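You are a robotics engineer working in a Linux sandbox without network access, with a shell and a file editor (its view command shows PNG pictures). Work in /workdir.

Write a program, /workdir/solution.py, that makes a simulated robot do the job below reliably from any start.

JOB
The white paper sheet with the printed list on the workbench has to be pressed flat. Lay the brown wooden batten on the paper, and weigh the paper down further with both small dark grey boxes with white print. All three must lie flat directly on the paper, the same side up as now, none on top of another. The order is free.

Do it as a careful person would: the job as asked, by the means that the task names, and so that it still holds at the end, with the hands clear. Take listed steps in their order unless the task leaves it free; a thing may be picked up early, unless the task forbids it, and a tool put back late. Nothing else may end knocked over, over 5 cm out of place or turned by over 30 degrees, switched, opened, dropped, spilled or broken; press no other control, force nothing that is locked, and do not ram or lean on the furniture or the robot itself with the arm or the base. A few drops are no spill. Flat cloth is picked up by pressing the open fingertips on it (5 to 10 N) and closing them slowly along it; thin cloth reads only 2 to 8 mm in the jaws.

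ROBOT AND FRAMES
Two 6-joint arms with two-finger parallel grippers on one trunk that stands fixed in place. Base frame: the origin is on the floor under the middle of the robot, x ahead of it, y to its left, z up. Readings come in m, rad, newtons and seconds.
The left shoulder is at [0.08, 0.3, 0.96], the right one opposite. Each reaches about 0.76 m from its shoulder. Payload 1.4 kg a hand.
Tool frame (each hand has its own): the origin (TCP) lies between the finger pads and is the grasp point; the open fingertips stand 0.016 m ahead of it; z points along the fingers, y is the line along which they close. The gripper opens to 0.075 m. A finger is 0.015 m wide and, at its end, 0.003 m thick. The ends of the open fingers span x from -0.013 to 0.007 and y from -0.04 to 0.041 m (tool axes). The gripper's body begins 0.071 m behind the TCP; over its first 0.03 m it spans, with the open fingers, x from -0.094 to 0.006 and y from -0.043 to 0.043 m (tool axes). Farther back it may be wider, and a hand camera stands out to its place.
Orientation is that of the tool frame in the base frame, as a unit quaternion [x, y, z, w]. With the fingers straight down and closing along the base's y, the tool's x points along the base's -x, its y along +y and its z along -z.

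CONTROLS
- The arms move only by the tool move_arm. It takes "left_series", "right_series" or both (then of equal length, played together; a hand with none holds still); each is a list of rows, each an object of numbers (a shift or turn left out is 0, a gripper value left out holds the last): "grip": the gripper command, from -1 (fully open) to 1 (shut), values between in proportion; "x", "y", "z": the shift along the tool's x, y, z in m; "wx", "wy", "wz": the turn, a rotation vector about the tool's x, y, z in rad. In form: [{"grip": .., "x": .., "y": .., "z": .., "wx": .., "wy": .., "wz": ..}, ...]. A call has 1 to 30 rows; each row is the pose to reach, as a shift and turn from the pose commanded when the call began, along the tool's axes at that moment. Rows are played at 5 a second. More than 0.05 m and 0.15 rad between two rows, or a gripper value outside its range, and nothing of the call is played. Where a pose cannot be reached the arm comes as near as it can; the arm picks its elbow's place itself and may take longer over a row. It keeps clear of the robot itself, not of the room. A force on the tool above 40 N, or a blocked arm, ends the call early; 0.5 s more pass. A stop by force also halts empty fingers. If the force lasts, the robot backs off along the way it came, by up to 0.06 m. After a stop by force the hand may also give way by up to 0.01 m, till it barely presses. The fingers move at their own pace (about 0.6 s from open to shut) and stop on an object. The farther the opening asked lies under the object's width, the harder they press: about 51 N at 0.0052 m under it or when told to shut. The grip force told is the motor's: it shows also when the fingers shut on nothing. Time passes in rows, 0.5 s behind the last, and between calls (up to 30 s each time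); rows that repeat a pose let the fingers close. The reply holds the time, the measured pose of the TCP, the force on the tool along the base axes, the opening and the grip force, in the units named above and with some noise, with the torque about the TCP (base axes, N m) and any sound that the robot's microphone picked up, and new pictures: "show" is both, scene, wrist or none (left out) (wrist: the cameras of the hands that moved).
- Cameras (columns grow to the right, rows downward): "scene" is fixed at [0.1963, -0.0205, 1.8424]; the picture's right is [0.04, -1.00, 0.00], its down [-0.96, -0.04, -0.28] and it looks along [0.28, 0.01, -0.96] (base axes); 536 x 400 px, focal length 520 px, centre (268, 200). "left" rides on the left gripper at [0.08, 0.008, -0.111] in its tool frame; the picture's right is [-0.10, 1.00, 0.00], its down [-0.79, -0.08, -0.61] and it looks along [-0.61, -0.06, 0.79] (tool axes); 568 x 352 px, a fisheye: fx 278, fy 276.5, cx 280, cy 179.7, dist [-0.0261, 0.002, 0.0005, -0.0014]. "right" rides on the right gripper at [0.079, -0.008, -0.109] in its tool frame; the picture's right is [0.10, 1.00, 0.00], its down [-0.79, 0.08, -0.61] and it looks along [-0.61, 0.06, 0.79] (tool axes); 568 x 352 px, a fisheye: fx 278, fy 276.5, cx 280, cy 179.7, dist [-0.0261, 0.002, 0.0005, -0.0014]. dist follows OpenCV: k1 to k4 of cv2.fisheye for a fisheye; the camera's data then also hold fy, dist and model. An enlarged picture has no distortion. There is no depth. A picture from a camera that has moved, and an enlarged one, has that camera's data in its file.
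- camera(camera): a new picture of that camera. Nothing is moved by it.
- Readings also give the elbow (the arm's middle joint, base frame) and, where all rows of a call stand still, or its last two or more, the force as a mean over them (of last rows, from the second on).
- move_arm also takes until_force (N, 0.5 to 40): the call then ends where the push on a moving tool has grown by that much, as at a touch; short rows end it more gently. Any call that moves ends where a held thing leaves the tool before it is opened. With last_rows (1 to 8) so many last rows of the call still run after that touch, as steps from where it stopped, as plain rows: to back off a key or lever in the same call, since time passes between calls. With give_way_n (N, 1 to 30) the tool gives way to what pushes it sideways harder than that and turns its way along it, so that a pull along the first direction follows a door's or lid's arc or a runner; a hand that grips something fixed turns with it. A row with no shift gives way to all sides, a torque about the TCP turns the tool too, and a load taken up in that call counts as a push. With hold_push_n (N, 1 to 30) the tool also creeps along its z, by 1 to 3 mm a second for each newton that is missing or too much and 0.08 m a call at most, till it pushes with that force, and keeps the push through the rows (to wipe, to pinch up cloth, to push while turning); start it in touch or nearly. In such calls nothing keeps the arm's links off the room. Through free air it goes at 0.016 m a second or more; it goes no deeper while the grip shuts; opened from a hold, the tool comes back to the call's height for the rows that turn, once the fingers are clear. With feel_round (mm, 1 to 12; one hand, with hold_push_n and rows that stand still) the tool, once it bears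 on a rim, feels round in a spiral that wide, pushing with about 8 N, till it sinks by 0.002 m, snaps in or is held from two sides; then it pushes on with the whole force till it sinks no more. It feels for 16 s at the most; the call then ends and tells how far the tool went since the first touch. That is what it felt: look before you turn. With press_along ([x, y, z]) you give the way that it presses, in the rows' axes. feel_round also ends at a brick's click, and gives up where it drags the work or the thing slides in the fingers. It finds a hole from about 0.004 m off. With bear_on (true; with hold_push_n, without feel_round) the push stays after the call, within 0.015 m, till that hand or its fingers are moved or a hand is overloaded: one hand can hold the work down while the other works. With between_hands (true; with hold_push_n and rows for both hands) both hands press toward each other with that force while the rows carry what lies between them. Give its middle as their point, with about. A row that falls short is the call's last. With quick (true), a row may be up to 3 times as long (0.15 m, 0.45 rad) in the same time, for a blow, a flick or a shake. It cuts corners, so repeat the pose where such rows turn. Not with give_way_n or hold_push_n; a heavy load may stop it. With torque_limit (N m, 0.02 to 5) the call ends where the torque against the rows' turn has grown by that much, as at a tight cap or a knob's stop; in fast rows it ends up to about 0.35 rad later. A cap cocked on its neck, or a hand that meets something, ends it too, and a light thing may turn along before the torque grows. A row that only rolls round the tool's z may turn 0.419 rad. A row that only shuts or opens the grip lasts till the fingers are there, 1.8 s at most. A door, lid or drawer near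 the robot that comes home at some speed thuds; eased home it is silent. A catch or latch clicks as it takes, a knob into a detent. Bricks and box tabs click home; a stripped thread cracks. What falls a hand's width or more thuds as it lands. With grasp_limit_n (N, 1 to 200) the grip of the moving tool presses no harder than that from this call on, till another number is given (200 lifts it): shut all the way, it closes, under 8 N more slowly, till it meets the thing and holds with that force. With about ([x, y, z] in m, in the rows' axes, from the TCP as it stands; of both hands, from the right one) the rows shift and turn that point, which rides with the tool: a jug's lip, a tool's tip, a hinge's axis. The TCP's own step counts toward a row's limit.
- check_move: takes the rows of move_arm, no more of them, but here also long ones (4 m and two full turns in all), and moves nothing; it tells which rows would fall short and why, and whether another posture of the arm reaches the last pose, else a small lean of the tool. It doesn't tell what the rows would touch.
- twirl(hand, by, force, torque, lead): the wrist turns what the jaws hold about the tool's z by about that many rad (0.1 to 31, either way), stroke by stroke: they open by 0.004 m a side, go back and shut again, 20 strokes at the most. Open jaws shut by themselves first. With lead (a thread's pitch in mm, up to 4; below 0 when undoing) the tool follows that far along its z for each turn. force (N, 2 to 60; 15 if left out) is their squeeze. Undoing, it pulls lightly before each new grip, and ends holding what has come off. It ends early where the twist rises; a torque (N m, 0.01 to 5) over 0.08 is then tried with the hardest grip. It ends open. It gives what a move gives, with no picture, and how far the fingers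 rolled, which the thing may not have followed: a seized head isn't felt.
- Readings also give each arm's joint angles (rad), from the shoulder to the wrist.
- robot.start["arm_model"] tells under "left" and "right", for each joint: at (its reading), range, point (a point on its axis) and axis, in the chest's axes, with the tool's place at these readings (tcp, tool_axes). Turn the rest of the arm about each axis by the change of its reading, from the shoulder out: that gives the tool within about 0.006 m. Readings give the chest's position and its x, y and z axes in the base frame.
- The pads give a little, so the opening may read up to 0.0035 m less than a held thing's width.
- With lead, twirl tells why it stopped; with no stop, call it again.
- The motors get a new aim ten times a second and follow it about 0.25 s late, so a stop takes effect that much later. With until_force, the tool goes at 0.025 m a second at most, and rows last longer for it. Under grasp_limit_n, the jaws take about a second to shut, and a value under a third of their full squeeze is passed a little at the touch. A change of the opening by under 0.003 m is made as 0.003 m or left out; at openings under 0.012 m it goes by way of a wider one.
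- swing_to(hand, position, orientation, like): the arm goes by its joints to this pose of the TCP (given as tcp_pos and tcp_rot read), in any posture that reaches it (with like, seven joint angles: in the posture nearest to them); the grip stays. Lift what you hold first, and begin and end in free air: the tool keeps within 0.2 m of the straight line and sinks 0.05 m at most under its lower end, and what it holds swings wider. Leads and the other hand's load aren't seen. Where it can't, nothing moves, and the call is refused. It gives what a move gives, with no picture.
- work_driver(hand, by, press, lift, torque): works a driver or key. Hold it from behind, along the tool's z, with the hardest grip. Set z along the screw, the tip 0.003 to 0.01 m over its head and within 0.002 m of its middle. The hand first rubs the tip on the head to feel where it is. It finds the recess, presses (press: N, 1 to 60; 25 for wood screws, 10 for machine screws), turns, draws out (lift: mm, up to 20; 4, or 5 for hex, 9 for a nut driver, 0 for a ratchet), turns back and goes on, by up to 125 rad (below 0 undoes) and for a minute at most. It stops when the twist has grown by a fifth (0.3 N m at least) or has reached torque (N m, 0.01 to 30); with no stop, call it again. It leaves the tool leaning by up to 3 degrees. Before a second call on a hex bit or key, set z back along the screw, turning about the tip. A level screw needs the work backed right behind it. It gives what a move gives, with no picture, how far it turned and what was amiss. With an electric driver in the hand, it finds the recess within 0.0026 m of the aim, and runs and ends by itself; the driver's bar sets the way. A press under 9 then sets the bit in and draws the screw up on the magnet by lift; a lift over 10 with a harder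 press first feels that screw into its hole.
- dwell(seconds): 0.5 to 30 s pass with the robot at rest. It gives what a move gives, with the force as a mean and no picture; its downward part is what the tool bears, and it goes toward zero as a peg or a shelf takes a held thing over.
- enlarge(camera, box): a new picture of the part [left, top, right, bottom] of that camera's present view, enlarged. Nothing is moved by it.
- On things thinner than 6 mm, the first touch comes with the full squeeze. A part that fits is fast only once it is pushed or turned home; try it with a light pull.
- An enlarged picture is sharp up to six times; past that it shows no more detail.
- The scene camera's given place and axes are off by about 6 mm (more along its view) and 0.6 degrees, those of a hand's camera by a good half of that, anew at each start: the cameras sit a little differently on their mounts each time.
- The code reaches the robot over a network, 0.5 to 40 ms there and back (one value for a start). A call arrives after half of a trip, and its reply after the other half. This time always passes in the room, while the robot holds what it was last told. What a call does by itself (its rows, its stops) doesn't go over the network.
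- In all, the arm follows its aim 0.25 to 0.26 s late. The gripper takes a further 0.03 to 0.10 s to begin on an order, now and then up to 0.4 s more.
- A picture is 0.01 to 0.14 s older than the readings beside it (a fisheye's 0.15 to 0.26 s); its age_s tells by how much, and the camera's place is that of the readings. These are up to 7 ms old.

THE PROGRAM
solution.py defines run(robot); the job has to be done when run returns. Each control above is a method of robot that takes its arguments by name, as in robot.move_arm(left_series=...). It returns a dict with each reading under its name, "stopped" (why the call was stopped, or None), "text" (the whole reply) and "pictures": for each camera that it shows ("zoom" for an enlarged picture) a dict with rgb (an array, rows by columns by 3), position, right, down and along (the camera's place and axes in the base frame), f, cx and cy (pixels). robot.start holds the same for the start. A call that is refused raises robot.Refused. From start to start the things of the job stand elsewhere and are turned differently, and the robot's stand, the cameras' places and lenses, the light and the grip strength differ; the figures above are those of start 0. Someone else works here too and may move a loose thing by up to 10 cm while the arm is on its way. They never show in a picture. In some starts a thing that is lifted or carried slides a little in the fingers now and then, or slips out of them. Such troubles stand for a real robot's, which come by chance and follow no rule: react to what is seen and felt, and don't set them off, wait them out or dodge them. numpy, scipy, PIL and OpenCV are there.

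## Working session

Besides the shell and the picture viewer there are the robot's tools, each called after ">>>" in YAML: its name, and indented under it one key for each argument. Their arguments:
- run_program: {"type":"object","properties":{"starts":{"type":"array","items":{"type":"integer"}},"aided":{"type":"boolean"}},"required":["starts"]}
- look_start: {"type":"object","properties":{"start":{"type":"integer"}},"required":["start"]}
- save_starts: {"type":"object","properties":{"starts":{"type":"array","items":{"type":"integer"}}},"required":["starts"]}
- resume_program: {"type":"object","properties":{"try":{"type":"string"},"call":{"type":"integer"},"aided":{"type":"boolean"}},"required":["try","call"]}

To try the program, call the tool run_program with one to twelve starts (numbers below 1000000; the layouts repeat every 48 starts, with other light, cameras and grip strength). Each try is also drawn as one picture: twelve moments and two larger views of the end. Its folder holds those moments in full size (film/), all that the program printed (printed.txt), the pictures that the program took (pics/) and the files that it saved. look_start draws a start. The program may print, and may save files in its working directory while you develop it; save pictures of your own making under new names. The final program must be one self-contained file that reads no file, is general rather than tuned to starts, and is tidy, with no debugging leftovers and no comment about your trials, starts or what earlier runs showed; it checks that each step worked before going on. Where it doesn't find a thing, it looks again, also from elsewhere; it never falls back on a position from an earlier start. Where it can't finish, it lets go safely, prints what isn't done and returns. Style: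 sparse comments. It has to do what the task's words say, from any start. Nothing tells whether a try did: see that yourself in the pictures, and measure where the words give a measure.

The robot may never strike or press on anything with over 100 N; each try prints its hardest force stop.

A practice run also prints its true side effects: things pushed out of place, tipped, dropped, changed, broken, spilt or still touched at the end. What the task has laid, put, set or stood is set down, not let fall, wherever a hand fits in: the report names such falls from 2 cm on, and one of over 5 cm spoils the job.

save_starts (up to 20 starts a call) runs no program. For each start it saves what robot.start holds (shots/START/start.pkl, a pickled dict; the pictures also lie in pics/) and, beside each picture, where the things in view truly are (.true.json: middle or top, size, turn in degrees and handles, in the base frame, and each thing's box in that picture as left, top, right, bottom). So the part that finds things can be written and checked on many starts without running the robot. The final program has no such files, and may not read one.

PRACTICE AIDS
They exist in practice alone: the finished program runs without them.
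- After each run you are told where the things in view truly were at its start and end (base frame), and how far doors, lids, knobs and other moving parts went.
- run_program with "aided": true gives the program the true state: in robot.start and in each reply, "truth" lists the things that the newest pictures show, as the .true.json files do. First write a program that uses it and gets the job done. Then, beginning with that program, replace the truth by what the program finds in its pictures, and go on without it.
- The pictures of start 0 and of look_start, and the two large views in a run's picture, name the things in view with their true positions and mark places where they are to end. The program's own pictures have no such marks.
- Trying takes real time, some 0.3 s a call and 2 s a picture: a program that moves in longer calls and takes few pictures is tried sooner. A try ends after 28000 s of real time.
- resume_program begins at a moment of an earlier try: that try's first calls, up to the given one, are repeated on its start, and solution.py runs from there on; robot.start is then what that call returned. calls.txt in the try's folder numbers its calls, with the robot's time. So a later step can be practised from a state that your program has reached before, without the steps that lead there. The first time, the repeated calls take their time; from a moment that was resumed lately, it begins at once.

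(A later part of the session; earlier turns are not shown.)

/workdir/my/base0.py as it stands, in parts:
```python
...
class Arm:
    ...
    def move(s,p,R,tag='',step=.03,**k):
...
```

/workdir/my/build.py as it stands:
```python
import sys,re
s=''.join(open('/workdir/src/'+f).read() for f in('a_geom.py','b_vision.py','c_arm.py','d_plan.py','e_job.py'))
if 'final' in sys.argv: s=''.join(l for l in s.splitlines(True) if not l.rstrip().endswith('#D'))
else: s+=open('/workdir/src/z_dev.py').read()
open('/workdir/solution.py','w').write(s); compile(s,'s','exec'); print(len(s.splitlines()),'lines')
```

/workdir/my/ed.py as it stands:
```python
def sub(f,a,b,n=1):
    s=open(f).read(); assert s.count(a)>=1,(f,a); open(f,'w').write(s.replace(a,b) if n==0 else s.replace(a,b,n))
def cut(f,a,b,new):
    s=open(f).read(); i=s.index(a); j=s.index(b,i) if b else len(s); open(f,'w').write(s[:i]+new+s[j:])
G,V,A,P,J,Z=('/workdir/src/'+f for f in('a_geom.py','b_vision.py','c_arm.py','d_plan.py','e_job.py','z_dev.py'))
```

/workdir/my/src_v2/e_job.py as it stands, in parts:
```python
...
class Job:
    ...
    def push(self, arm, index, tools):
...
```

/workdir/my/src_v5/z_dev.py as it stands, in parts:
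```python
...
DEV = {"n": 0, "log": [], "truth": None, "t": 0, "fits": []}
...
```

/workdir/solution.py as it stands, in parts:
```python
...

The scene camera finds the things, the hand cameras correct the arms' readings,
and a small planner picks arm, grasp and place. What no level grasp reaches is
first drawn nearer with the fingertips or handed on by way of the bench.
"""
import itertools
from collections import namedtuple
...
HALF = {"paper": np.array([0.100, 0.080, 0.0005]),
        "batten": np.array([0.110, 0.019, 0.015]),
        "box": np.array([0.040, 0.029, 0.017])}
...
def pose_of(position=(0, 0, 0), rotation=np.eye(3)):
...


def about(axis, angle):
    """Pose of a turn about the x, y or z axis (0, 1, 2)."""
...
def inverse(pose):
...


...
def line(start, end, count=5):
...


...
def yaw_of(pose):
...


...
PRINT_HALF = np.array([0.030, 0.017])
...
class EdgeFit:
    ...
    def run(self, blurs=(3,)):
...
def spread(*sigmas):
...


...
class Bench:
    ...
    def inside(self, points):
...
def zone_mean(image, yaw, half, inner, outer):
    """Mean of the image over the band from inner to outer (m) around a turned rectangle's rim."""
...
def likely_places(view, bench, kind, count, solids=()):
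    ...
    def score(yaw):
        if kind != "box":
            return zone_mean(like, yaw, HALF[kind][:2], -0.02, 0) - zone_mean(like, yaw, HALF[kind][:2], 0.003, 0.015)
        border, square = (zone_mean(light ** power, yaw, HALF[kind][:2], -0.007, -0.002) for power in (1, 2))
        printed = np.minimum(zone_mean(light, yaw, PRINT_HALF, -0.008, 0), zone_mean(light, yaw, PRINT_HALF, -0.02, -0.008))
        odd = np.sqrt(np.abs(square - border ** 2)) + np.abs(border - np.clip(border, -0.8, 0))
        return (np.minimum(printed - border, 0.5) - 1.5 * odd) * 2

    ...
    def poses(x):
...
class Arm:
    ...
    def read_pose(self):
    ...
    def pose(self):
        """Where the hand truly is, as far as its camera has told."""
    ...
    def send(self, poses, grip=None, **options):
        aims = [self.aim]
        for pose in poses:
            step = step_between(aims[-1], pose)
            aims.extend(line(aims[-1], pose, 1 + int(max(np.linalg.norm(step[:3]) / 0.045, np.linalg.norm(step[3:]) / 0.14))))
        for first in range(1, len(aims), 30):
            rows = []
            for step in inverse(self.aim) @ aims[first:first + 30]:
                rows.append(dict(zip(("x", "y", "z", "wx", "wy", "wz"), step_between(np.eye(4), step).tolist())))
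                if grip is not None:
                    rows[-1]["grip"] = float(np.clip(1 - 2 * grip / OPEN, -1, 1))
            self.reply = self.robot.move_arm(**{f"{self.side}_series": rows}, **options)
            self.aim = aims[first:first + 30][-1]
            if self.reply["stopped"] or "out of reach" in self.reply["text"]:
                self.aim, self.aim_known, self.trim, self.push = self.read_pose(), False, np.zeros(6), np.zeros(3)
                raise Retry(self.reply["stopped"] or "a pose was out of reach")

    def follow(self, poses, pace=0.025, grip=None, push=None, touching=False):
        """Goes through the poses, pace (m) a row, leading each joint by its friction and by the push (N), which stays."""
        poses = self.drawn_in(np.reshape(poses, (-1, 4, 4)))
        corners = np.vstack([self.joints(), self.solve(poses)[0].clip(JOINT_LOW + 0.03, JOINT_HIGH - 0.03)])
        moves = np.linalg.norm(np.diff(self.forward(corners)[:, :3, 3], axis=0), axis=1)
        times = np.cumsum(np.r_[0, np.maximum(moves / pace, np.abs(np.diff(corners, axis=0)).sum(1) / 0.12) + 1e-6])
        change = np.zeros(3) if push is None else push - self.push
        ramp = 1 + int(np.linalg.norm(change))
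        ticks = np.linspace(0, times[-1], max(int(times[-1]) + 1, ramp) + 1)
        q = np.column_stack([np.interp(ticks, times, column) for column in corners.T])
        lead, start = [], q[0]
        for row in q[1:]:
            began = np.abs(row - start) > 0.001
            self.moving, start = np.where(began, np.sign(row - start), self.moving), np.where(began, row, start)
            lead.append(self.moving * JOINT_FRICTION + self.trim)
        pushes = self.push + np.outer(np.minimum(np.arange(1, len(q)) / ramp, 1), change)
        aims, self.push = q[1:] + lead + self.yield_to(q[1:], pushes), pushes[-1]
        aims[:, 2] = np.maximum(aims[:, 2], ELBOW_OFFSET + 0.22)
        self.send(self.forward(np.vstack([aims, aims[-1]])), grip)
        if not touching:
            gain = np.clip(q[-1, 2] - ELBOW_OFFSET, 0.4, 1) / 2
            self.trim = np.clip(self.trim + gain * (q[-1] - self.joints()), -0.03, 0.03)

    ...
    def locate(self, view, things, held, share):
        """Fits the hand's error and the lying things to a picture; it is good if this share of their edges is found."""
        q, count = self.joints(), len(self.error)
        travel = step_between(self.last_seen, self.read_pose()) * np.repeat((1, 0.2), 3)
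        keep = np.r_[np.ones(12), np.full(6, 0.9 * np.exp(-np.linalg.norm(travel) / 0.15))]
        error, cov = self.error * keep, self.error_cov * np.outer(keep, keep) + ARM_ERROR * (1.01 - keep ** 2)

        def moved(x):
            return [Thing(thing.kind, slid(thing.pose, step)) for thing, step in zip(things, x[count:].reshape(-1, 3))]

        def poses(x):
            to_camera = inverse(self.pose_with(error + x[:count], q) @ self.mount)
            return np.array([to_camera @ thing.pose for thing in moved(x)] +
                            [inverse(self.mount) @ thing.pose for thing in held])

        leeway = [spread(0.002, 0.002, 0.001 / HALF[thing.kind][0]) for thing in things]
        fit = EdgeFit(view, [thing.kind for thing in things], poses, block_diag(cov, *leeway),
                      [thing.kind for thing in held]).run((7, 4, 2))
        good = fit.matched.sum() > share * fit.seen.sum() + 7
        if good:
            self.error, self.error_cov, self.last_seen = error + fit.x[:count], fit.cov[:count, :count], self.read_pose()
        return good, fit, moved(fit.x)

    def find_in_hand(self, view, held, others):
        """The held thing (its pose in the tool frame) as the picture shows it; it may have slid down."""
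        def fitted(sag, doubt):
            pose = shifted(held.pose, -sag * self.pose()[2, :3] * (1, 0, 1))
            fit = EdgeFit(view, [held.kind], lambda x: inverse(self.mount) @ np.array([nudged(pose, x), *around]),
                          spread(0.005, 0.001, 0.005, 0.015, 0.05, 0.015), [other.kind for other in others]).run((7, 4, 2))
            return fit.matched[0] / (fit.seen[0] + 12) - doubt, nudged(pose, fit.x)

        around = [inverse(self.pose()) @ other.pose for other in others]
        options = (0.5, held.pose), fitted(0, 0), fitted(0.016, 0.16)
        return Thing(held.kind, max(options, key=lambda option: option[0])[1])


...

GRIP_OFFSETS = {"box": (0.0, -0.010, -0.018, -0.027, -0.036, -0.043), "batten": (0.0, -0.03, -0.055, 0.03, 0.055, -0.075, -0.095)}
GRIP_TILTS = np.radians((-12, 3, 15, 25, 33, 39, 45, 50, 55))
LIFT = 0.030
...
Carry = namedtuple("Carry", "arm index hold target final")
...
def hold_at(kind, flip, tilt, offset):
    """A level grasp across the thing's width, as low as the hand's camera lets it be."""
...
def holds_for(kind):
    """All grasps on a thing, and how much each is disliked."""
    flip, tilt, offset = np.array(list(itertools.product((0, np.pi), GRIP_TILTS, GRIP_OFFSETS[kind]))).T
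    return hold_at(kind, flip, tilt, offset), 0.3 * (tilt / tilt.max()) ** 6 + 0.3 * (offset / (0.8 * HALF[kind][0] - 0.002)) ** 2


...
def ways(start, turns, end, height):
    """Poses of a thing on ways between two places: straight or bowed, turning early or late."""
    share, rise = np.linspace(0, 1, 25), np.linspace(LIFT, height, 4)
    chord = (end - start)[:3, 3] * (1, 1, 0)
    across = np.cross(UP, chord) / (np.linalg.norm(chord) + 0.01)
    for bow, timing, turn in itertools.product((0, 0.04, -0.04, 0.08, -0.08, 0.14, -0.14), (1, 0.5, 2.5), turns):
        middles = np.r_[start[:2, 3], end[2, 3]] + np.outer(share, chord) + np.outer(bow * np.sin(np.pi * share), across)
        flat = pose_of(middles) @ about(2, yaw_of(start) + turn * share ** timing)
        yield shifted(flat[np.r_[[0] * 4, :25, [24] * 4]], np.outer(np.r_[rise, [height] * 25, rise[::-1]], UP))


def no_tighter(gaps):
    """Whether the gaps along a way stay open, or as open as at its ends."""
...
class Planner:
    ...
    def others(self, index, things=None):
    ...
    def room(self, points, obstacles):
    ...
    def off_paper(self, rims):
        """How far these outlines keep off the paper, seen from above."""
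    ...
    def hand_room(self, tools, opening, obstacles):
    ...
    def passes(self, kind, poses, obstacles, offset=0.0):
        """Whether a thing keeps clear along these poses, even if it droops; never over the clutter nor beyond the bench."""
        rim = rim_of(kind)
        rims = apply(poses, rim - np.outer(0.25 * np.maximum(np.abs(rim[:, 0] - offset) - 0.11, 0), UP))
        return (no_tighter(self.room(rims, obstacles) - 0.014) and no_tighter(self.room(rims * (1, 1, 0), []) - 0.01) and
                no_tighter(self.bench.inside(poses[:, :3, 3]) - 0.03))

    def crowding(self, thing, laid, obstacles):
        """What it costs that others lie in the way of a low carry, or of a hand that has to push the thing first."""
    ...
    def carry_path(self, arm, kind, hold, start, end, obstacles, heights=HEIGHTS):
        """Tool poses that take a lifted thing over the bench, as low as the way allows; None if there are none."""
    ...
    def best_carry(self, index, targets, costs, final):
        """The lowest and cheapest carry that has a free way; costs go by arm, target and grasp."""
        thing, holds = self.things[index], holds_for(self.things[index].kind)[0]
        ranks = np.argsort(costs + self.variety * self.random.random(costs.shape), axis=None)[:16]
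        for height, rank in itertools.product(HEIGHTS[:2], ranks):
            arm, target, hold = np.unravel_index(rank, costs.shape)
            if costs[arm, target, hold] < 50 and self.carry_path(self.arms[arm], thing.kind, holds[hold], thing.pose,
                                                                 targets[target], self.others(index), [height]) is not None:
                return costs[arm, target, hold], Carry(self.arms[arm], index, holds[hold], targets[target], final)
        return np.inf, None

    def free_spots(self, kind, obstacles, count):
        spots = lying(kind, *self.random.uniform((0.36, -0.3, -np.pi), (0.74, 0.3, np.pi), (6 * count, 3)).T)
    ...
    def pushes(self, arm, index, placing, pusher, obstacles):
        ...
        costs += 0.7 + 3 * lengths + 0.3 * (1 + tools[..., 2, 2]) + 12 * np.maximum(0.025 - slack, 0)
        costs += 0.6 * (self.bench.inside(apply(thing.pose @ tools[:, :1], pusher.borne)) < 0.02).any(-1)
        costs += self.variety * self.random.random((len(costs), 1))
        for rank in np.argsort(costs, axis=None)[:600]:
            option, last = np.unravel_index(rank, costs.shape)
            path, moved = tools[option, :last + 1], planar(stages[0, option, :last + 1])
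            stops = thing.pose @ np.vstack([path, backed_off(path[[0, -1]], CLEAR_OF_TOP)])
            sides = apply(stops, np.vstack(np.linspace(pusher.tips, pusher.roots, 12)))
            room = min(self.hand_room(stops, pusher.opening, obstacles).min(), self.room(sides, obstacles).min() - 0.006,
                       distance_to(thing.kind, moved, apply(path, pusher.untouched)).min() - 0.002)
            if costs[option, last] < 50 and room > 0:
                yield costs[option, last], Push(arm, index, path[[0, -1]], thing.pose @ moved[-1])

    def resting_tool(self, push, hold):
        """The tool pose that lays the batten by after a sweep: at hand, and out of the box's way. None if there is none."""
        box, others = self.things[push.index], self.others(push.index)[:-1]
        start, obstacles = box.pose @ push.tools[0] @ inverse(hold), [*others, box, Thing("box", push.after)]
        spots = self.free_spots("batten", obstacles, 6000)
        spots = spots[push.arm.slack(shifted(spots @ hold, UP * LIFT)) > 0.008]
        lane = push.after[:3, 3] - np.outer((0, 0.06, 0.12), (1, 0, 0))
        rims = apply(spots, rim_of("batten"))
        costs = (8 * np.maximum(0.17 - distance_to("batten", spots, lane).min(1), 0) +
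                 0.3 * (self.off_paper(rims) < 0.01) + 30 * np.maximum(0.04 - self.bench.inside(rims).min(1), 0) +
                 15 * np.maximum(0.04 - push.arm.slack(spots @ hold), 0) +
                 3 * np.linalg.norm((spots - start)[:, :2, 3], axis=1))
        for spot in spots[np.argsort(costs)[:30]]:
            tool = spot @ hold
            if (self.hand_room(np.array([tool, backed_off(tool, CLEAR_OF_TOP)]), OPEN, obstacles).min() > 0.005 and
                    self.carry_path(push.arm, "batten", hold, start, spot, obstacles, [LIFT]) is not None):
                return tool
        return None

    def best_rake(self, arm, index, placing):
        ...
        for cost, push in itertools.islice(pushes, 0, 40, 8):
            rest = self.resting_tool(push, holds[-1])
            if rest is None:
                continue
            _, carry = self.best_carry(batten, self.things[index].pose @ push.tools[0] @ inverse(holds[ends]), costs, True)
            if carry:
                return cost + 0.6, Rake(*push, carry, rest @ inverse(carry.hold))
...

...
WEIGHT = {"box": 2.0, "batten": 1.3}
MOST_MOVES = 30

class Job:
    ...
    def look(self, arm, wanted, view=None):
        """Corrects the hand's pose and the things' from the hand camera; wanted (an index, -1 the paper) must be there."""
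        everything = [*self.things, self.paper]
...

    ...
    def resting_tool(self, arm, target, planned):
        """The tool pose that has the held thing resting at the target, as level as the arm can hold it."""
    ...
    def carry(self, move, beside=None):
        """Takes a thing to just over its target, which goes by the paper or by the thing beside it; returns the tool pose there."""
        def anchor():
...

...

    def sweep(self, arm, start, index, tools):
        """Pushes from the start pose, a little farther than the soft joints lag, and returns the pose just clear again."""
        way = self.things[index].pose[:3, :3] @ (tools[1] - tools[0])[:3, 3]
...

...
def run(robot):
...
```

```bash
cd /workdir/my && cat > /tmp/e.py <<'EOF'
from ed import *
cut(G,'The scene camera finds','"""\nimport','''The scene camera finds the things, the hand cameras correct the arms' readings,
and a small planner picks arm, grasp and place, one move at a time. What no level
grasp reaches is first pushed nearer with the shut fingers, raked in with the
batten, or handed on by way of the bench. The bench is surveyed after every move.
''')
sub(V,'''        printed = np.minimum(zone_mean(light, yaw, PRINT_HALF, -0.008, 0), zone_mean(light, yaw, PRINT_HALF, -0.02, -0.008))
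''','''        printed = np.minimum(*(zone_mean(light, yaw, PRINT_HALF, *band) for band in ((-0.008, 0), (-0.02, -0.008))))
''')
sub(A,'''            aims.extend(line(aims[-1], pose, 1 + int(max(np.linalg.norm(step[:3]) / 0.045, np.linalg.norm(step[3:]) / 0.14))))
''','''            count = 1 + int(max(np.linalg.norm(step[:3]) / 0.045, np.linalg.norm(step[3:]) / 0.14))
            aims.extend(line(aims[-1], pose, count))
''')
sub(A,'"""Goes through the poses, pace (m) a row, leading each joint by its friction and by the push (N), which stays."""',
      '"""Goes through the poses, pace (m) a row, leading each joint by its friction and by a lasting push (N)."""')
sub(A,'''            self.error, self.error_cov, self.last_seen = error + fit.x[:count], fit.cov[:count, :count], self.read_pose()
''','''            self.error, self.error_cov = error + fit.x[:count], fit.cov[:count, :count]
            self.last_seen = self.read_pose()
''')
sub(A,'''                          spread(0.005, 0.001, 0.005, 0.015, 0.05, 0.015), [other.kind for other in others]).run((7, 4, 2))
''','''                          leeway, [other.kind for other in others]).run((7, 4, 2))
''')
sub(A,'''        around = [inverse(self.pose())''','''        leeway = spread(0.005, 0.001, 0.005, 0.015, 0.05, 0.015)
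        around = [inverse(self.pose())''')
sub(P,'''-0.036, -0.043), "batten": (0.0,''','''-0.036, -0.043),
                "batten": (0.0,''')
sub(P,'''    return hold_at(kind, flip, tilt, offset), 0.3 * (tilt / tilt.max()) ** 6 + 0.3 * (offset / (0.8 * HALF[kind][0] - 0.002)) ** 2
''','''    dislike = 0.3 * (tilt / tilt.max()) ** 6 + 0.3 * (offset / (0.8 * HALF[kind][0] - 0.002)) ** 2
    return hold_at(kind, flip, tilt, offset), dislike
''')
sub(P,'''        middles = np.r_[start[:2, 3], end[2, 3]] + np.outer(share, chord) + np.outer(bow * np.sin(np.pi * share), across)
        flat = pose_of(middles) @ about(2, yaw_of(start) + turn * share ** timing)
''','''        shifts = np.outer(share, chord) + np.outer(bow * np.sin(np.pi * share), across)
        flat = pose_of(np.r_[start[:2, 3], end[2, 3]] + shifts) @ about(2, yaw_of(start) + turn * share ** timing)
''')
sub(P,'"""Whether a thing keeps clear along these poses, even if it droops; never over the clutter nor beyond the bench."""',
      '"""Whether a thing keeps clear along these poses, even if it droops, and stays over the free bench."""')
sub(P,'''        return (no_tighter(self.room(rims, obstacles) - 0.014) and no_tighter(self.room(rims * (1, 1, 0), []) - 0.01) and
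                no_tighter(self.bench.inside(poses[:, :3, 3]) - 0.03))
''','''        return (no_tighter(self.room(rims, obstacles) - 0.014) and
                no_tighter(self.room(rims * (1, 1, 0), []) - 0.01) and
                no_tighter(self.bench.inside(poses[:, :3, 3]) - 0.03))
''')
cut(P,'''            arm, target, hold = np.unravel_index(rank, costs.shape)''','''        return np.inf, None

    def free_spots''','''            side, place, grasp = choice = np.unravel_index(rank, costs.shape)
            arm, target, hold = self.arms[side], targets[place], holds[grasp]
            if costs[choice] < 50 and self.carry_path(arm, thing.kind, hold, thing.pose, target,
                                                      self.others(index), [height]) is not None:
                return costs[choice], Carry(arm, index, hold, target, final)
''')
sub(P,'''            room = min(self.hand_room(stops, pusher.opening, obstacles).min(), self.room(sides, obstacles).min() - 0.006,
''','''            room = min(self.hand_room(stops, pusher.opening, obstacles).min(),
                       self.room(sides, obstacles).min() - 0.006,
''')
sub(P,'''    def resting_tool(self, push, hold):
        """The tool pose that lays the batten by after a sweep: at hand, and out of the box's way. None if there is none."""''',
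'''    def laying_by(self, push, hold):
        """The tool pose, if any, that lays the batten down after a sweep: at hand, and out of the box's way."""''')
sub(P,'rest = self.resting_tool(push, holds[-1])','rest = self.laying_by(push, holds[-1])')
sub(P,'''                 0.3 * (self.off_paper(rims) < 0.01) + 30 *''','''                 0.6 * (self.off_paper(rims) < 0.01) + 30 *''')
sub(P,'''            _, carry = self.best_carry(batten, self.things[index].pose @ push.tools[0] @ inverse(holds[ends]), costs, True)
''','''            starts = self.things[index].pose @ push.tools[0] @ inverse(holds[ends])
            _, carry = self.best_carry(batten, starts, costs, True)
''')
sub(J,'MOST_MOVES = 30','MOST_MOVES = 40')
sub(J,'"""Corrects the hand\'s pose and the things\' from the hand camera; wanted (an index, -1 the paper) must be there."""',
      '"""Corrects the poses of hand and things by the hand camera; wanted (an index, -1 the paper) must be there."""')
sub(J,'"""Takes a thing to just over its target, which goes by the paper or by the thing beside it; returns the tool pose there."""',
      '"""Takes a thing to just over its target, which goes by the paper or by another thing; returns the tool pose."""')
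sub(J,'"""Pushes from the start pose, a little farther than the soft joints lag, and returns the pose just clear again."""',
      '"""Pushes from the start pose, making up for the soft joints\' lag; returns the pose just clear again."""')
EOF
PYTHONPATH=. python3 /tmp/e.py && cd .. && python3 my/build.py final && awk 'length>120{print FILENAME":"FNR": "length": "$0}' solution.py
cat > my/lint.py <<'EOF'
import ast,builtins,re,sys,collections
s=open('/workdir/solution.py').read(); t=ast.parse(s)
names=collections.Counter(re.findall(r'[A-Za-z_]\w*',s))
defined=set()
for n in ast.walk(t):
    if isinstance(n,(ast.FunctionDef,ast.ClassDef)): defined.add(n.name)
    elif isinstance(n,ast.Name) and isinstance(n.ctx,ast.Store): defined.add(n.id)
    elif isinstance(n,ast.arg): defined.add(n.arg)
    elif isinstance(n,ast.alias): defined.add((n.asname or n.name).split('.')[0])
    elif isinstance(n,ast.ExceptHandler) and n.name: defined.add(n.name)
print('undefined',{n.id for n in ast.walk(t) if isinstance(n,ast.Name) and isinstance(n.ctx,ast.Load) and n.id not in defined and not hasattr(builtins,n.id)})
print('used once',[d for d in defined if names[d]==1])
for f in ast.walk(t):
    if isinstance(f,ast.FunctionDef):
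        st={n.id for n in ast.walk(f) if isinstance(n,ast.Name) and isinstance(n.ctx,ast.Store)}|{a.arg for a in f.args.args}
        ld={n.id for n in ast.walk(f) if isinstance(n,ast.Name) and isinstance(n.ctx,ast.Load)}
        u=st-ld-{'_','self'}
        if u: print('unused in',f.name,u)
at=collections.Counter(n.attr for n in ast.walk(t) if isinstance(n,ast.Attribute) and isinstance(n.ctx,ast.Load))
print('attrs never read',{n.attr for n in ast.walk(t) if isinstance(n,ast.Attribute) and isinstance(n.ctx,ast.Store) and not at[n.attr]})
print(re.findall(r'log_\w+|DEV|truth|open\(',s))
EOF
python3 my/lint.py
```

```text
1362 lines
undefined set()
used once []
attrs never read set()
[]
```

>>> run_program:
  starts: [200,201,202,203,204,205,206,207,208,209,210,211]
  aided: false

```text
start 200: the program ran to its end; ended at 281 s after 112 calls; force stops 0; side effects: none; picture: runs/026_start200/film.png
truly, at the start (base frame, m): rough batten middle [0.614, -0.023, 0.895], turned -125.0 degrees; punch list middle [0.402, 0.02, 0.881], its own corners [[0.276, -0.003, 0.88], [0.396, -0.108, 0.88], [0.528, 0.043, 0.88], [0.407, 0.148, 0.88]], 100% lying open; one-inch brad box middle [0.636, -0.231, 0.897], turned 80.0 degrees; one-inch brad box middle [0.507, 0.265, 0.897], turned -124.0 degrees; battery charger middle [0.7, 0.262, 0.904], turned -45.0 degrees
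truly, at the end (base frame, m): rough batten middle [0.362, 0.056, 0.895], turned -130.0 degrees; punch list middle [0.402, 0.02, 0.88], its own corners [[0.276, -0.003, 0.88], [0.396, -0.108, 0.88], [0.528, 0.043, 0.88], [0.407, 0.148, 0.88]], 100% lying open; one-inch brad box middle [0.4, -0.043, 0.897], turned 48.0 degrees; one-inch brad box middle [0.463, 0.049, 0.897], turned 139.0 degrees; battery charger middle [0.7, 0.262, 0.904], turned -45.0 degrees
truly, parts that move: radio volume knob turns from 0 (shut) to 240 (open) degrees: 0 at the start, 0 to 0 on the way, 0 at the end; radio tuning knob turns from 0 (shut) to 240 (open) degrees: 60 at the start, 60 to 60 on the way, 60 at the end; moisture meter button slides from 0 (shut) to 3 (open) mm: -0 at the start, -0 to -0 on the way, -0 at the end; radio aerial turns from 0 (shut) to 90 (open) degrees: -0 at the start, -0 to -0 on the way, -0 at the end; outlet reset button slides from 0 (shut) to 3 (open) mm: -0 at the start, -0 to -0 on the way, -0 at the end; outlet test button slides from 0 (shut) to 3 (open) mm: -0 at the start, -0 to -0 on the way, -0 at the end
Trying anew: the box is not where it was
Trying anew: stopped in row 6 (right hand): the held thing left the tool; the commanded pose is now the measured one
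The batten and both boxes lie on the paper.

start 201: the program ran to its end; ended at 182 s after 77 calls; force stops 0; side effects: none; picture: runs/026_start201/film.png
truly, at the start (base frame, m): rough batten middle [0.607, -0.11, 0.895], turned 53.0 degrees; punch list middle [0.402, -0.051, 0.881], its own corners [[0.276, -0.074, 0.88], [0.396, -0.179, 0.88], [0.528, -0.028, 0.88], [0.407, 0.077, 0.88]], 100% lying open; one-inch brad box middle [0.692, -0.268, 0.897], turned -153.0 degrees; one-inch brad box middle [0.593, 0.117, 0.897], turned 23.0 degrees; battery charger middle [0.7, 0.191, 0.904], turned -45.0 degrees; battery charger cord middle [0.803, 0.217, 1.001]
truly, at the end (base frame, m): rough batten middle [0.36, -0.016, 0.895], turned 49.0 degrees; punch list middle [0.402, -0.05, 0.88], its own corners [[0.276, -0.074, 0.88], [0.397, -0.178, 0.88], [0.528, -0.027, 0.88], [0.407, 0.077, 0.88]], 100% lying open; one-inch brad box middle [0.4, -0.114, 0.897], turned -131.0 degrees; one-inch brad box middle [0.461, -0.021, 0.897], turned -41.0 degrees; battery charger middle [0.7, 0.191, 0.904], turned -45.0 degrees
truly, parts that move: radio volume knob turns from 0 (shut) to 240 (open) degrees: 0 at the start, 0 to 0 on the way, 0 at the end; radio tuning knob turns from 0 (shut) to 240 (open) degrees: 60 at the start, 60 to 60 on the way, 60 at the end; radio aerial turns from 0 (shut) to 90 (open) degrees: -0 at the start, -0 to -0 on the way, -0 at the end; moisture meter button slides from 0 (shut) to 3 (open) mm: -0 at the start, -0 to -0 on the way, -0 at the end; outlet reset button slides from 0 (shut) to 3 (open) mm: -0 at the start, -0 to -0 on the way, -0 at the end; laser measure button slides from 0 (shut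) to 3 (open) mm: -0 at the start, -0 to -0 on the way, -0 at the end
The batten and both boxes lie on the paper.

start 202: the program ran to its end; ended at 243 s after 97 calls; force stops 0; side effects: none; picture: runs/026_start202/film.png
truly, at the start (base frame, m): rough batten middle [0.497, -0.124, 0.895], turned -148.0 degrees; punch list middle [0.402, 0.02, 0.881], its own corners [[0.276, -0.003, 0.88], [0.396, -0.108, 0.88], [0.528, 0.043, 0.88], [0.407, 0.148, 0.88]], 100% lying open; one-inch brad box middle [0.685, -0.148, 0.897], turned -84.0 degrees; one-inch brad box middle [0.596, 0.156, 0.897], turned -16.0 degrees; battery charger middle [0.7, 0.262, 0.904], turned -45.0 degrees
truly, at the end (base frame, m): rough batten middle [0.367, 0.058, 0.895], turned -131.0 degrees; punch list middle [0.402, 0.02, 0.88], its own corners [[0.276, -0.003, 0.88], [0.396, -0.108, 0.88], [0.528, 0.043, 0.88], [0.407, 0.148, 0.88]], 100% lying open; one-inch brad box middle [0.382, -0.042, 0.897], turned -42.0 degrees; one-inch brad box middle [0.464, 0.049, 0.897], turned -41.0 degrees; battery charger middle [0.7, 0.262, 0.904], turned -45.0 degrees
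truly, parts that move: radio volume knob turns from 0 (shut) to 240 (open) degrees: 0 at the start, 0 to 0 on the way, 0 at the end; radio tuning knob turns from 0 (shut) to 240 (open) degrees: 60 at the start, 60 to 60 on the way, 60 at the end; outlet reset button slides from 0 (shut) to 3 (open) mm: -0 at the start, -0 to -0 on the way, -0 at the end; outlet test button slides from 0 (shut) to 3 (open) mm: -0 at the start, -0 to -0 on the way, -0 at the end; radio aerial turns from 0 (shut) to 90 (open) degrees: -0 at the start, -0 to -0 on the way, -0 at the end; laser measure button slides from 0 (shut) to 3 (open) mm: -0 at the start, -0 to -0 on the way, -0 at the end
Trying anew: the box is not where it was
The batten and both boxes lie on the paper.

start 203: the program ran to its end; ended at 233 s after 99 calls; force stops 0; side effects: none; picture: runs/026_start203/film.png
truly, at the start (base frame, m): rough batten middle [0.525, 0.03, 0.895], turned 134.0 degrees; punch list middle [0.402, -0.051, 0.881], its own corners [[0.276, -0.074, 0.88], [0.396, -0.179, 0.88], [0.528, -0.028, 0.88], [0.407, 0.077, 0.88]], 100% lying open; one-inch brad box middle [0.717, -0.191, 0.897], turned -14.0 degrees; one-inch brad box middle [0.546, 0.112, 0.897], turned -33.0 degrees; battery charger middle [0.7, 0.191, 0.904], turned -45.0 degrees; battery charger cord middle [0.803, 0.217, 1.001]
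truly, at the end (base frame, m): rough batten middle [0.363, -0.017, 0.895], turned -131.0 degrees; punch list middle [0.402, -0.051, 0.88], its own corners [[0.276, -0.074, 0.88], [0.396, -0.179, 0.88], [0.528, -0.028, 0.88], [0.407, 0.077, 0.88]], 100% lying open; one-inch brad box middle [0.397, -0.115, 0.897], turned 50.0 degrees; one-inch brad box middle [0.461, -0.02, 0.897], turned -41.0 degrees; battery charger middle [0.7, 0.191, 0.904], turned -45.0 degrees
truly, parts that move: radio volume knob turns from 0 (shut) to 240 (open) degrees: 0 at the start, 0 to 0 on the way, 0 at the end; outlet reset button slides from 0 (shut) to 3 (open) mm: -0 at the start, -0 to -0 on the way, -0 at the end; radio tuning knob turns from 0 (shut) to 240 (open) degrees: 60 at the start, 60 to 60 on the way, 60 at the end; outlet test button slides from 0 (shut) to 3 (open) mm: -0 at the start, -0 to -0 on the way, -0 at the end; moisture meter button slides from 0 (shut) to 3 (open) mm: -0 at the start, -0 to -0 on the way, -0 at the end
The batten and both boxes lie on the paper.

start 204: the program ran to its end; ended at 758 s after 298 calls; force stops 0; side effects: none; picture: runs/026_start204/film.png
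truly, at the start (base frame, m): rough batten middle [0.581, -0.146, 0.895], turned -160.0 degrees; punch list middle [0.598, 0.13, 0.881], its own corners [[0.493, 0.203, 0.88], [0.504, 0.043, 0.88], [0.703, 0.057, 0.88], [0.692, 0.217, 0.88]], 100% lying open; one-inch brad box middle [0.695, -0.262, 0.897], turned 4.0 degrees; one-inch brad box middle [0.82, 0.194, 0.897], turned 124.0 degrees; moisture meter button middle [0.692, -0.551, 0.909], slid to -0.0 (shut 0.0, open 0.003); moisture meter middle [0.712, -0.551, 0.893], turned -90.0 degrees; laser measure button middle [0.706, -0.62, 0.911], slid to -0.0 (shut 0.0, open 0.003)
truly, at the end (base frame, m): rough batten middle [0.604, 0.08, 0.895], turned -177.0 degrees; punch list middle [0.597, 0.133, 0.88], its own corners [[0.494, 0.208, 0.88], [0.502, 0.048, 0.88], [0.701, 0.059, 0.88], [0.693, 0.218, 0.88]], 100% lying open; one-inch brad box middle [0.648, 0.177, 0.897], turned 3.0 degrees; one-inch brad box middle [0.544, 0.167, 0.897], turned -177.0 degrees; moisture meter button middle [0.692, -0.551, 0.909], slid to -0.0 (shut 0.0, open 0.003)
truly, parts that move: moisture meter button slides from 0 (shut) to 3 (open) mm: -0 at the start, -0 to -0 on the way, -0 at the end; laser measure button slides from 0 (shut) to 3 (open) mm: -0 at the start, -0 to -0 on the way, -0 at the end; radio volume knob turns from 0 (shut) to 240 (open) degrees: 0 at the start, 0 to 0 on the way, 0 at the end; radio tuning knob turns from 0 (shut) to 240 (open) degrees: 60 at the start, 60 to 60 on the way, 60 at the end; outlet reset button slides from 0 (shut) to 3 (open) mm: -0 at the start, -0 to -0 on the way, -0 at the end; outlet test button slides from 0 (shut) to 3 (open) mm: -0 at the start, -0 to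 -0 on the way, -0 at the end; radio aerial turns from 0 (shut) to 90 (open) degrees: -0 at the start, -0 to -0 on the way, -0 at the end
Trying anew: the batten is not where it was
The batten and both boxes lie on the paper.

start 205: the program ran to its end; ended at 278 s after 111 calls; force stops 0; side effects: none; picture: runs/026_start205/film.png
truly, at the start (base frame, m): rough batten middle [0.537, -0.114, 0.895], turned -129.0 degrees; punch list middle [0.402, 0.02, 0.881], its own corners [[0.276, -0.003, 0.88], [0.396, -0.108, 0.88], [0.528, 0.043, 0.88], [0.407, 0.148, 0.88]], 100% lying open; one-inch brad box middle [0.641, -0.274, 0.897], turned -76.0 degrees; one-inch brad box middle [0.634, 0.03, 0.897], turned -146.0 degrees; battery charger middle [0.7, 0.262, 0.904], turned -45.0 degrees
truly, at the end (base frame, m): rough batten middle [0.366, 0.055, 0.895], turned -131.0 degrees; punch list middle [0.402, 0.02, 0.88], its own corners [[0.276, -0.003, 0.88], [0.396, -0.108, 0.88], [0.528, 0.043, 0.88], [0.407, 0.148, 0.88]], 100% lying open; one-inch brad box middle [0.399, -0.045, 0.897], turned 49.0 degrees; one-inch brad box middle [0.468, 0.041, 0.897], turned -130.0 degrees; battery charger middle [0.7, 0.262, 0.904], turned -45.0 degrees
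truly, parts that move: radio volume knob turns from 0 (shut) to 240 (open) degrees: 0 at the start, 0 to 0 on the way, 0 at the end; radio tuning knob turns from 0 (shut) to 240 (open) degrees: 60 at the start, 60 to 60 on the way, 60 at the end; moisture meter button slides from 0 (shut) to 3 (open) mm: -0 at the start, -0 to -0 on the way, -0 at the end; radio aerial turns from 0 (shut) to 90 (open) degrees: -0 at the start, -0 to -0 on the way, -0 at the end; outlet reset button slides from 0 (shut) to 3 (open) mm: -0 at the start, -0 to -0 on the way, -0 at the end; outlet test button slides from 0 (shut) to 3 (open) mm: -0 at the start, -0 to -0 on the way, -0 at the end; laser measure button slides from 0 (shut) to 3 (open) mm: -0 at the start, -0 to -0 on the way, -0 at the end
Trying anew: the batten is not where it was
The batten and both boxes lie on the paper.

start 206: the program ran to its end; ended at 374 s after 156 calls; force stops 0; side effects: none; picture: runs/026_start206/film.png
truly, at the start (base frame, m): rough batten middle [0.515, -0.233, 0.895], turned 35.0 degrees; punch list middle [0.402, -0.122, 0.881], its own corners [[0.276, -0.145, 0.88], [0.396, -0.25, 0.88], [0.528, -0.099, 0.88], [0.407, 0.006, 0.88]], 100% lying open; one-inch brad box middle [0.548, -0.366, 0.897], turned -66.0 degrees; one-inch brad box middle [0.45, 0.093, 0.897], turned 4.0 degrees; battery charger middle [0.7, 0.12, 0.904], turned -45.0 degrees
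truly, at the end (base frame, m): rough batten middle [0.366, -0.085, 0.895], turned 49.0 degrees; punch list middle [0.402, -0.122, 0.88], its own corners [[0.276, -0.145, 0.88], [0.396, -0.25, 0.88], [0.528, -0.099, 0.88], [0.407, 0.006, 0.88]], 100% lying open; one-inch brad box middle [0.398, -0.187, 0.897], turned 49.0 degrees; one-inch brad box middle [0.462, -0.091, 0.897], turned -41.0 degrees
truly, parts that move: radio volume knob turns from 0 (shut) to 240 (open) degrees: 0 at the start, 0 to 0 on the way, 0 at the end; radio tuning knob turns from 0 (shut) to 240 (open) degrees: 60 at the start, 60 to 60 on the way, 60 at the end; moisture meter button slides from 0 (shut) to 3 (open) mm: -0 at the start, -0 to -0 on the way, -0 at the end
Trying anew: stopped in row 8 (right hand): the held thing left the tool; the commanded pose is now the measured one
Trying anew: the box is not where it was
Trying anew: stopped in row 8 (right hand): the held thing left the tool; the commanded pose is now the measured one
Trying anew: stopped in row 6 (left hand): the held thing left the tool; the commanded pose is now the measured one
The batten and both boxes lie on the paper.

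start 207: the program ran to its end; ended at 176 s after 77 calls; force stops 0; side effects: none; picture: runs/026_start207/film.png
truly, at the start (base frame, m): rough batten middle [0.605, -0.047, 0.895], turned 51.0 degrees; punch list middle [0.402, -0.051, 0.881], its own corners [[0.276, -0.074, 0.88], [0.396, -0.179, 0.88], [0.528, -0.028, 0.88], [0.407, 0.077, 0.88]], 100% lying open; one-inch brad box middle [0.651, -0.346, 0.897], turned 14.0 degrees; one-inch brad box middle [0.491, 0.192, 0.897], turned 136.0 degrees; battery charger middle [0.7, 0.191, 0.904], turned -45.0 degrees; battery charger cord middle [0.803, 0.217, 1.001]
truly, at the end (base frame, m): rough batten middle [0.44, -0.085, 0.895], turned 49.0 degrees; punch list middle [0.402, -0.051, 0.88], its own corners [[0.276, -0.074, 0.88], [0.396, -0.179, 0.88], [0.527, -0.028, 0.88], [0.407, 0.077, 0.88]], 100% lying open; one-inch brad box middle [0.34, -0.063, 0.897], turned 49.0 degrees; one-inch brad box middle [0.418, 0.015, 0.897], turned 139.0 degrees; battery charger middle [0.7, 0.191, 0.904], turned -45.0 degrees
truly, parts that move: radio volume knob turns from 0 (shut) to 240 (open) degrees: 0 at the start, 0 to 0 on the way, 0 at the end; outlet reset button slides from 0 (shut) to 3 (open) mm: -0 at the start, -0 to -0 on the way, -0 at the end; moisture meter button slides from 0 (shut) to 3 (open) mm: -0 at the start, -0 to -0 on the way, -0 at the end; radio tuning knob turns from 0 (shut) to 240 (open) degrees: 60 at the start, 60 to 60 on the way, 60 at the end; radio aerial turns from 0 (shut) to 90 (open) degrees: -0 at the start, -0 to -0 on the way, -0 at the end
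The batten and both boxes lie on the paper.

start 208: the program ran to its end; ended at 227 s after 93 calls; force stops 0; side effects: none; picture: runs/026_start208/film.png
truly, at the start (base frame, m): rough batten middle [0.568, -0.054, 0.895], turned 35.0 degrees; punch list middle [0.472, 0.091, 0.881], its own corners [[0.346, 0.067, 0.88], [0.467, -0.037, 0.88], [0.598, 0.114, 0.88], [0.478, 0.218, 0.88]], 100% lying open; one-inch brad box middle [0.715, -0.12, 0.897], turned -10.0 degrees; one-inch brad box middle [0.719, 0.128, 0.897], turned 26.0 degrees
truly, at the end (base frame, m): rough batten middle [0.432, 0.123, 0.895], turned 49.0 degrees; punch list middle [0.472, 0.091, 0.88], its own corners [[0.346, 0.068, 0.88], [0.467, -0.037, 0.88], [0.598, 0.114, 0.88], [0.478, 0.218, 0.88]], 100% lying open; one-inch brad box middle [0.47, 0.026, 0.897], turned 49.0 degrees; one-inch brad box middle [0.533, 0.119, 0.897], turned -40.0 degrees
truly, parts that move: radio volume knob turns from 0 (shut) to 240 (open) degrees: 0 at the start, 0 to 0 on the way, 0 at the end; radio tuning knob turns from 0 (shut) to 240 (open) degrees: 60 at the start, 60 to 60 on the way, 60 at the end; moisture meter button slides from 0 (shut) to 3 (open) mm: -0 at the start, -0 to -0 on the way, -0 at the end; radio aerial turns from 0 (shut) to 90 (open) degrees: -0 at the start, -0 to -0 on the way, -0 at the end
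The batten and both boxes lie on the paper.

start 209: the program ran to its end; ended at 182 s after 78 calls; force stops 0; side effects: none; picture: runs/026_start209/film.png
truly, at the start (base frame, m): rough batten middle [0.54, -0.145, 0.895], turned 29.0 degrees; punch list middle [0.402, -0.051, 0.881], its own corners [[0.276, -0.074, 0.88], [0.396, -0.179, 0.88], [0.528, -0.028, 0.88], [0.407, 0.077, 0.88]], 100% lying open; one-inch brad box middle [0.692, -0.194, 0.897], turned -162.0 degrees; one-inch brad box middle [0.482, 0.177, 0.897], turned 83.0 degrees; battery charger middle [0.7, 0.191, 0.904], turned -45.0 degrees; battery charger cord middle [0.803, 0.217, 1.001]
truly, at the end (base frame, m): rough batten middle [0.359, -0.021, 0.895], turned 49.0 degrees; punch list middle [0.402, -0.051, 0.88], its own corners [[0.276, -0.074, 0.88], [0.397, -0.179, 0.88], [0.528, -0.028, 0.88], [0.407, 0.077, 0.88]], 100% lying open; one-inch brad box middle [0.399, -0.113, 0.897], turned -131.0 degrees; one-inch brad box middle [0.461, -0.022, 0.897], turned 139.0 degrees; battery charger middle [0.7, 0.191, 0.904], turned -45.0 degrees
truly, parts that move: radio volume knob turns from 0 (shut) to 240 (open) degrees: 0 at the start, 0 to 0 on the way, 0 at the end; radio tuning knob turns from 0 (shut) to 240 (open) degrees: 60 at the start, 60 to 60 on the way, 60 at the end; radio aerial turns from 0 (shut) to 90 (open) degrees: -0 at the start, -0 to -0 on the way, -0 at the end; moisture meter button slides from 0 (shut) to 3 (open) mm: -0 at the start, -0 to -0 on the way, -0 at the end; laser measure button slides from 0 (shut) to 3 (open) mm: -0 at the start, -0 to -0 on the way, -0 at the end
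The batten and both boxes lie on the paper.

start 210: the program ran to its end; ended at 200 s after 81 calls; force stops 0; side effects: none; picture: runs/026_start210/film.png
truly, at the start (base frame, m): rough batten middle [0.552, -0.081, 0.895], turned -40.0 degrees; punch list middle [0.402, -0.122, 0.881], its own corners [[0.276, -0.145, 0.88], [0.396, -0.25, 0.88], [0.528, -0.099, 0.88], [0.407, 0.006, 0.88]], 100% lying open; one-inch brad box middle [0.525, -0.326, 0.897], turned 70.0 degrees; one-inch brad box middle [0.63, -0.023, 0.897], turned -8.0 degrees; battery charger middle [0.7, 0.12, 0.904], turned -45.0 degrees
truly, at the end (base frame, m): rough batten middle [0.438, -0.157, 0.895], turned 49.0 degrees; punch list middle [0.401, -0.121, 0.88], its own corners [[0.275, -0.145, 0.88], [0.397, -0.249, 0.88], [0.527, -0.097, 0.88], [0.405, 0.007, 0.88]], 100% lying open; one-inch brad box middle [0.342, -0.145, 0.897], turned 139.0 degrees; one-inch brad box middle [0.403, -0.06, 0.897], turned 50.0 degrees
truly, parts that move: radio volume knob turns from 0 (shut) to 240 (open) degrees: 0 at the start, 0 to 0 on the way, 0 at the end; radio tuning knob turns from 0 (shut) to 240 (open) degrees: 60 at the start, 60 to 60 on the way, 60 at the end; moisture meter button slides from 0 (shut) to 3 (open) mm: -0 at the start, -0 to -0 on the way, -0 at the end; radio aerial turns from 0 (shut) to 90 (open) degrees: -0 at the start, -0 to -0 on the way, -0 at the end; outlet reset button slides from 0 (shut) to 3 (open) mm: -0 at the start, -0 to -0 on the way, -0 at the end
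The batten and both boxes lie on the paper.

start 211: the program ran to its end; ended at 308 s after 125 calls; force stops 0; side effects: none; picture: runs/026_start211/film.png
truly, at the start (base frame, m): rough batten middle [0.629, -0.135, 0.895], turned 46.0 degrees; punch list middle [0.402, -0.051, 0.881], its own corners [[0.276, -0.074, 0.88], [0.396, -0.179, 0.88], [0.528, -0.028, 0.88], [0.407, 0.077, 0.88]], 100% lying open; one-inch brad box middle [0.657, -0.23, 0.897], turned 37.0 degrees; one-inch brad box middle [0.642, 0.074, 0.897], turned -128.0 degrees; battery charger middle [0.7, 0.191, 0.904], turned -45.0 degrees; battery charger cord middle [0.803, 0.217, 1.001]
truly, at the end (base frame, m): rough batten middle [0.361, -0.018, 0.895], turned 49.0 degrees; punch list middle [0.402, -0.051, 0.88], its own corners [[0.276, -0.074, 0.88], [0.397, -0.179, 0.88], [0.528, -0.028, 0.88], [0.407, 0.077, 0.88]], 100% lying open; one-inch brad box middle [0.399, -0.116, 0.897], turned 48.0 degrees; one-inch brad box middle [0.462, -0.022, 0.897], turned 139.0 degrees; battery charger middle [0.7, 0.191, 0.904], turned -45.0 degrees
truly, parts that move: radio volume knob turns from 0 (shut) to 240 (open) degrees: 0 at the start, 0 to 0 on the way, 0 at the end; radio tuning knob turns from 0 (shut) to 240 (open) degrees: 60 at the start, 60 to 60 on the way, 60 at the end; radio aerial turns from 0 (shut) to 90 (open) degrees: -0 at the start, -0 to -0 on the way, -0 at the end; moisture meter button slides from 0 (shut) to 3 (open) mm: -0 at the start, -0 to -0 on the way, -0 at the end; laser measure button slides from 0 (shut) to 3 (open) mm: -0 at the start, -0 to -0 on the way, -0 at the end; outlet reset button slides from 0 (shut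) to 3 (open) mm: -0 at the start, -0 to -0 on the way, -0 at the end; outlet test button slides from 0 (shut) to 3 (open) mm: -0 at the start, -0 to -0 on the way, -0 at the end
Trying anew: stopped in row 5 (right hand): the held thing left the tool; the commanded pose is now the measured one
Trying anew: stopped in row 13 (right hand): the held thing left the tool; the commanded pose is now the measured one
The batten and both boxes lie on the paper.
```

```bash
cd /workdir && ls runs/026_start200 runs/026_start200/film; cat > my/ends026.txt <<'EOF'
200 batten middle [0.362, 0.056, 0.895], turned -130.0 corners [[0.276, -0.003, 0.88], [0.396, -0.108, 0.88], [0.528, 0.043, 0.88], [0.407, 0.148, 0.88]] box middle [0.4, -0.043, 0.897], turned 48.0 box middle [0.463, 0.049, 0.897], turned 139.0
201 batten middle [0.36, -0.016, 0.895], turned 49.0 corners [[0.276, -0.074, 0.88], [0.397, -0.178, 0.88], [0.528, -0.027, 0.88], [0.407, 0.077, 0.88]] box middle [0.4, -0.114, 0.897], turned -131.0 box middle [0.461, -0.021, 0.897], turned -41.0
202 batten middle [0.367, 0.058, 0.895], turned -131.0 corners [[0.276, -0.003, 0.88], [0.396, -0.108, 0.88], [0.528, 0.043, 0.88], [0.407, 0.148, 0.88]] box middle [0.382, -0.042, 0.897], turned -42.0 box middle [0.464, 0.049, 0.897], turned -41.0
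203 batten middle [0.363, -0.017, 0.895], turned -131.0 corners [[0.276, -0.074, 0.88], [0.396, -0.179, 0.88], [0.528, -0.028, 0.88], [0.407, 0.077, 0.88]] box middle [0.397, -0.115, 0.897], turned 50.0 box middle [0.461, -0.02, 0.897], turned -41.0
204 batten middle [0.604, 0.08, 0.895], turned -177.0 corners [[0.494, 0.208, 0.88], [0.502, 0.048, 0.88], [0.701, 0.059, 0.88], [0.693, 0.218, 0.88]] box middle [0.648, 0.177, 0.897], turned 3.0 box middle [0.544, 0.167, 0.897], turned -177.0
205 batten middle [0.366, 0.055, 0.895], turned -131.0 corners [[0.276, -0.003, 0.88], [0.396, -0.108, 0.88], [0.528, 0.043, 0.88], [0.407, 0.148, 0.88]] box middle [0.399, -0.045, 0.897], turned 49.0 box middle [0.468, 0.041, 0.897], turned -130.0
206 batten middle [0.366, -0.085, 0.895], turned 49.0 corners [[0.276, -0.145, 0.88], [0.396, -0.25, 0.88], [0.528, -0.099, 0.88], [0.407, 0.006, 0.88]] box middle [0.398, -0.187, 0.897], turned 49.0 box middle [0.462, -0.091, 0.897], turned -41.0
207 batten middle [0.44, -0.085, 0.895], turned 49.0 corners [[0.276, -0.074, 0.88], [0.396, -0.179, 0.88], [0.527, -0.028, 0.88], [0.407, 0.077, 0.88]] box middle [0.34, -0.063, 0.897], turned 49.0 box middle [0.418, 0.015, 0.897], turned 139.0
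208 batten middle [0.432, 0.123, 0.895], turned 49.0 corners [[0.346, 0.068, 0.88], [0.467, -0.037, 0.88], [0.598, 0.114, 0.88], [0.478, 0.218, 0.88]] box middle [0.47, 0.026, 0.897], turned 49.0 box middle [0.533, 0.119, 0.897], turned -40.0
209 batten middle [0.359, -0.021, 0.895], turned 49.0 corners [[0.276, -0.074, 0.88], [0.397, -0.179, 0.88], [0.528, -0.028, 0.88], [0.407, 0.077, 0.88]] box middle [0.399, -0.113, 0.897], turned -131.0 box middle [0.461, -0.022, 0.897], turned 139.0
210 batten middle [0.438, -0.157, 0.895], turned 49.0 corners [[0.275, -0.145, 0.88], [0.397, -0.249, 0.88], [0.527, -0.097, 0.88], [0.405, 0.007, 0.88]] box middle [0.342, -0.145, 0.897], turned 139.0 box middle [0.403, -0.06, 0.897], turned 50.0
211 batten middle [0.361, -0.018, 0.895], turned 49.0 corners [[0.276, -0.074, 0.88], [0.397, -0.179, 0.88], [0.528, -0.028, 0.88], [0.407, 0.077, 0.88]] box middle [0.399, -0.116, 0.897], turned 48.0 box middle [0.462, -0.022, 0.897], turned 139.0
EOF
python3 my/chk.py - < my/ends026.txt; cat my/tile.py
```

```text
runs/026_start200:
calls.txt
film
film.png
pics
printed.txt
solution.py

runs/026_start200/film:
00_0s.png
01_17s.png
02_34s.png
03_70s.png
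04_82s.png
05_105s.png
06_138s.png
07_156s.png
08_191s.png
09_224s.png
10_264s.png
11_281s.png
200 OK  ten in by -11,5 z895; box in by 11,10 z897; box in by 9,13 z897 gaps [43, 22, 41]
201 OK  ten in by -12,6 z895; box in by 11,11 z897; box in by 10,14 z897 gaps [46, 21, 41]
202 OK  ten in by -16,10 z895; box in by 11,14 z897; box in by 8,12 z897 gaps [17, 20, 64]
203 OK  ten in by -10,9 z895; box in by 8,12 z897; box in by 9,16 z897 gaps [41, 17, 44]
204 OK  ten in by -14,7 z895; box in by 7,10 z897; box in by 8,14 z897 gaps [47, 42, 24]
205 OK  ten in by -13,11 z895; box in by 9,10 z897; box in by 0,14 z897 gaps [43, 37, 30]
206 OK  ten in by -14,10 z895; box in by 9,11 z897; box in by 8,15 z897 gaps [43, 17, 45]
207 OK  ten in by -11,9 z895; box in by 11,12 z897; box in by 10,9 z897 gaps [42, 23, 41]
208 OK  ten in by -12,9 z895; box in by 10,10 z897; box in by 9,12 z897 gaps [44, 19, 42]
209 OK  ten in by -16,9 z895; box in by 11,13 z897; box in by 10,15 z897 gaps [43, 19, 40]
210 OK  ten in by -13,9 z895; box in by 14,11 z897; box in by 12,13 z897 gaps [21, 41, 35]
211 OK  ten in by -12,8 z895; box in by 8,10 z897; box in by 10,14 z897 gaps [44, 20, 43]
import sys,cv2,numpy as np
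out,n=sys.argv[1],int(sys.argv[2]); ims=[cv2.imread(f) for f in sys.argv[3:]]
H=max(i.shape[0] for i in ims);W=max(i.shape[1] for i in ims)
ims=[cv2.copyMakeBorder(i,0,H-i.shape[0],0,W-i.shape[1],0) for i in ims]
while len(ims)%n: ims.append(ims[0]*0)
cv2.imwrite(out,np.vstack([np.hstack(ims[i:i+n]) for i in range(0,len(ims),n)]))
```

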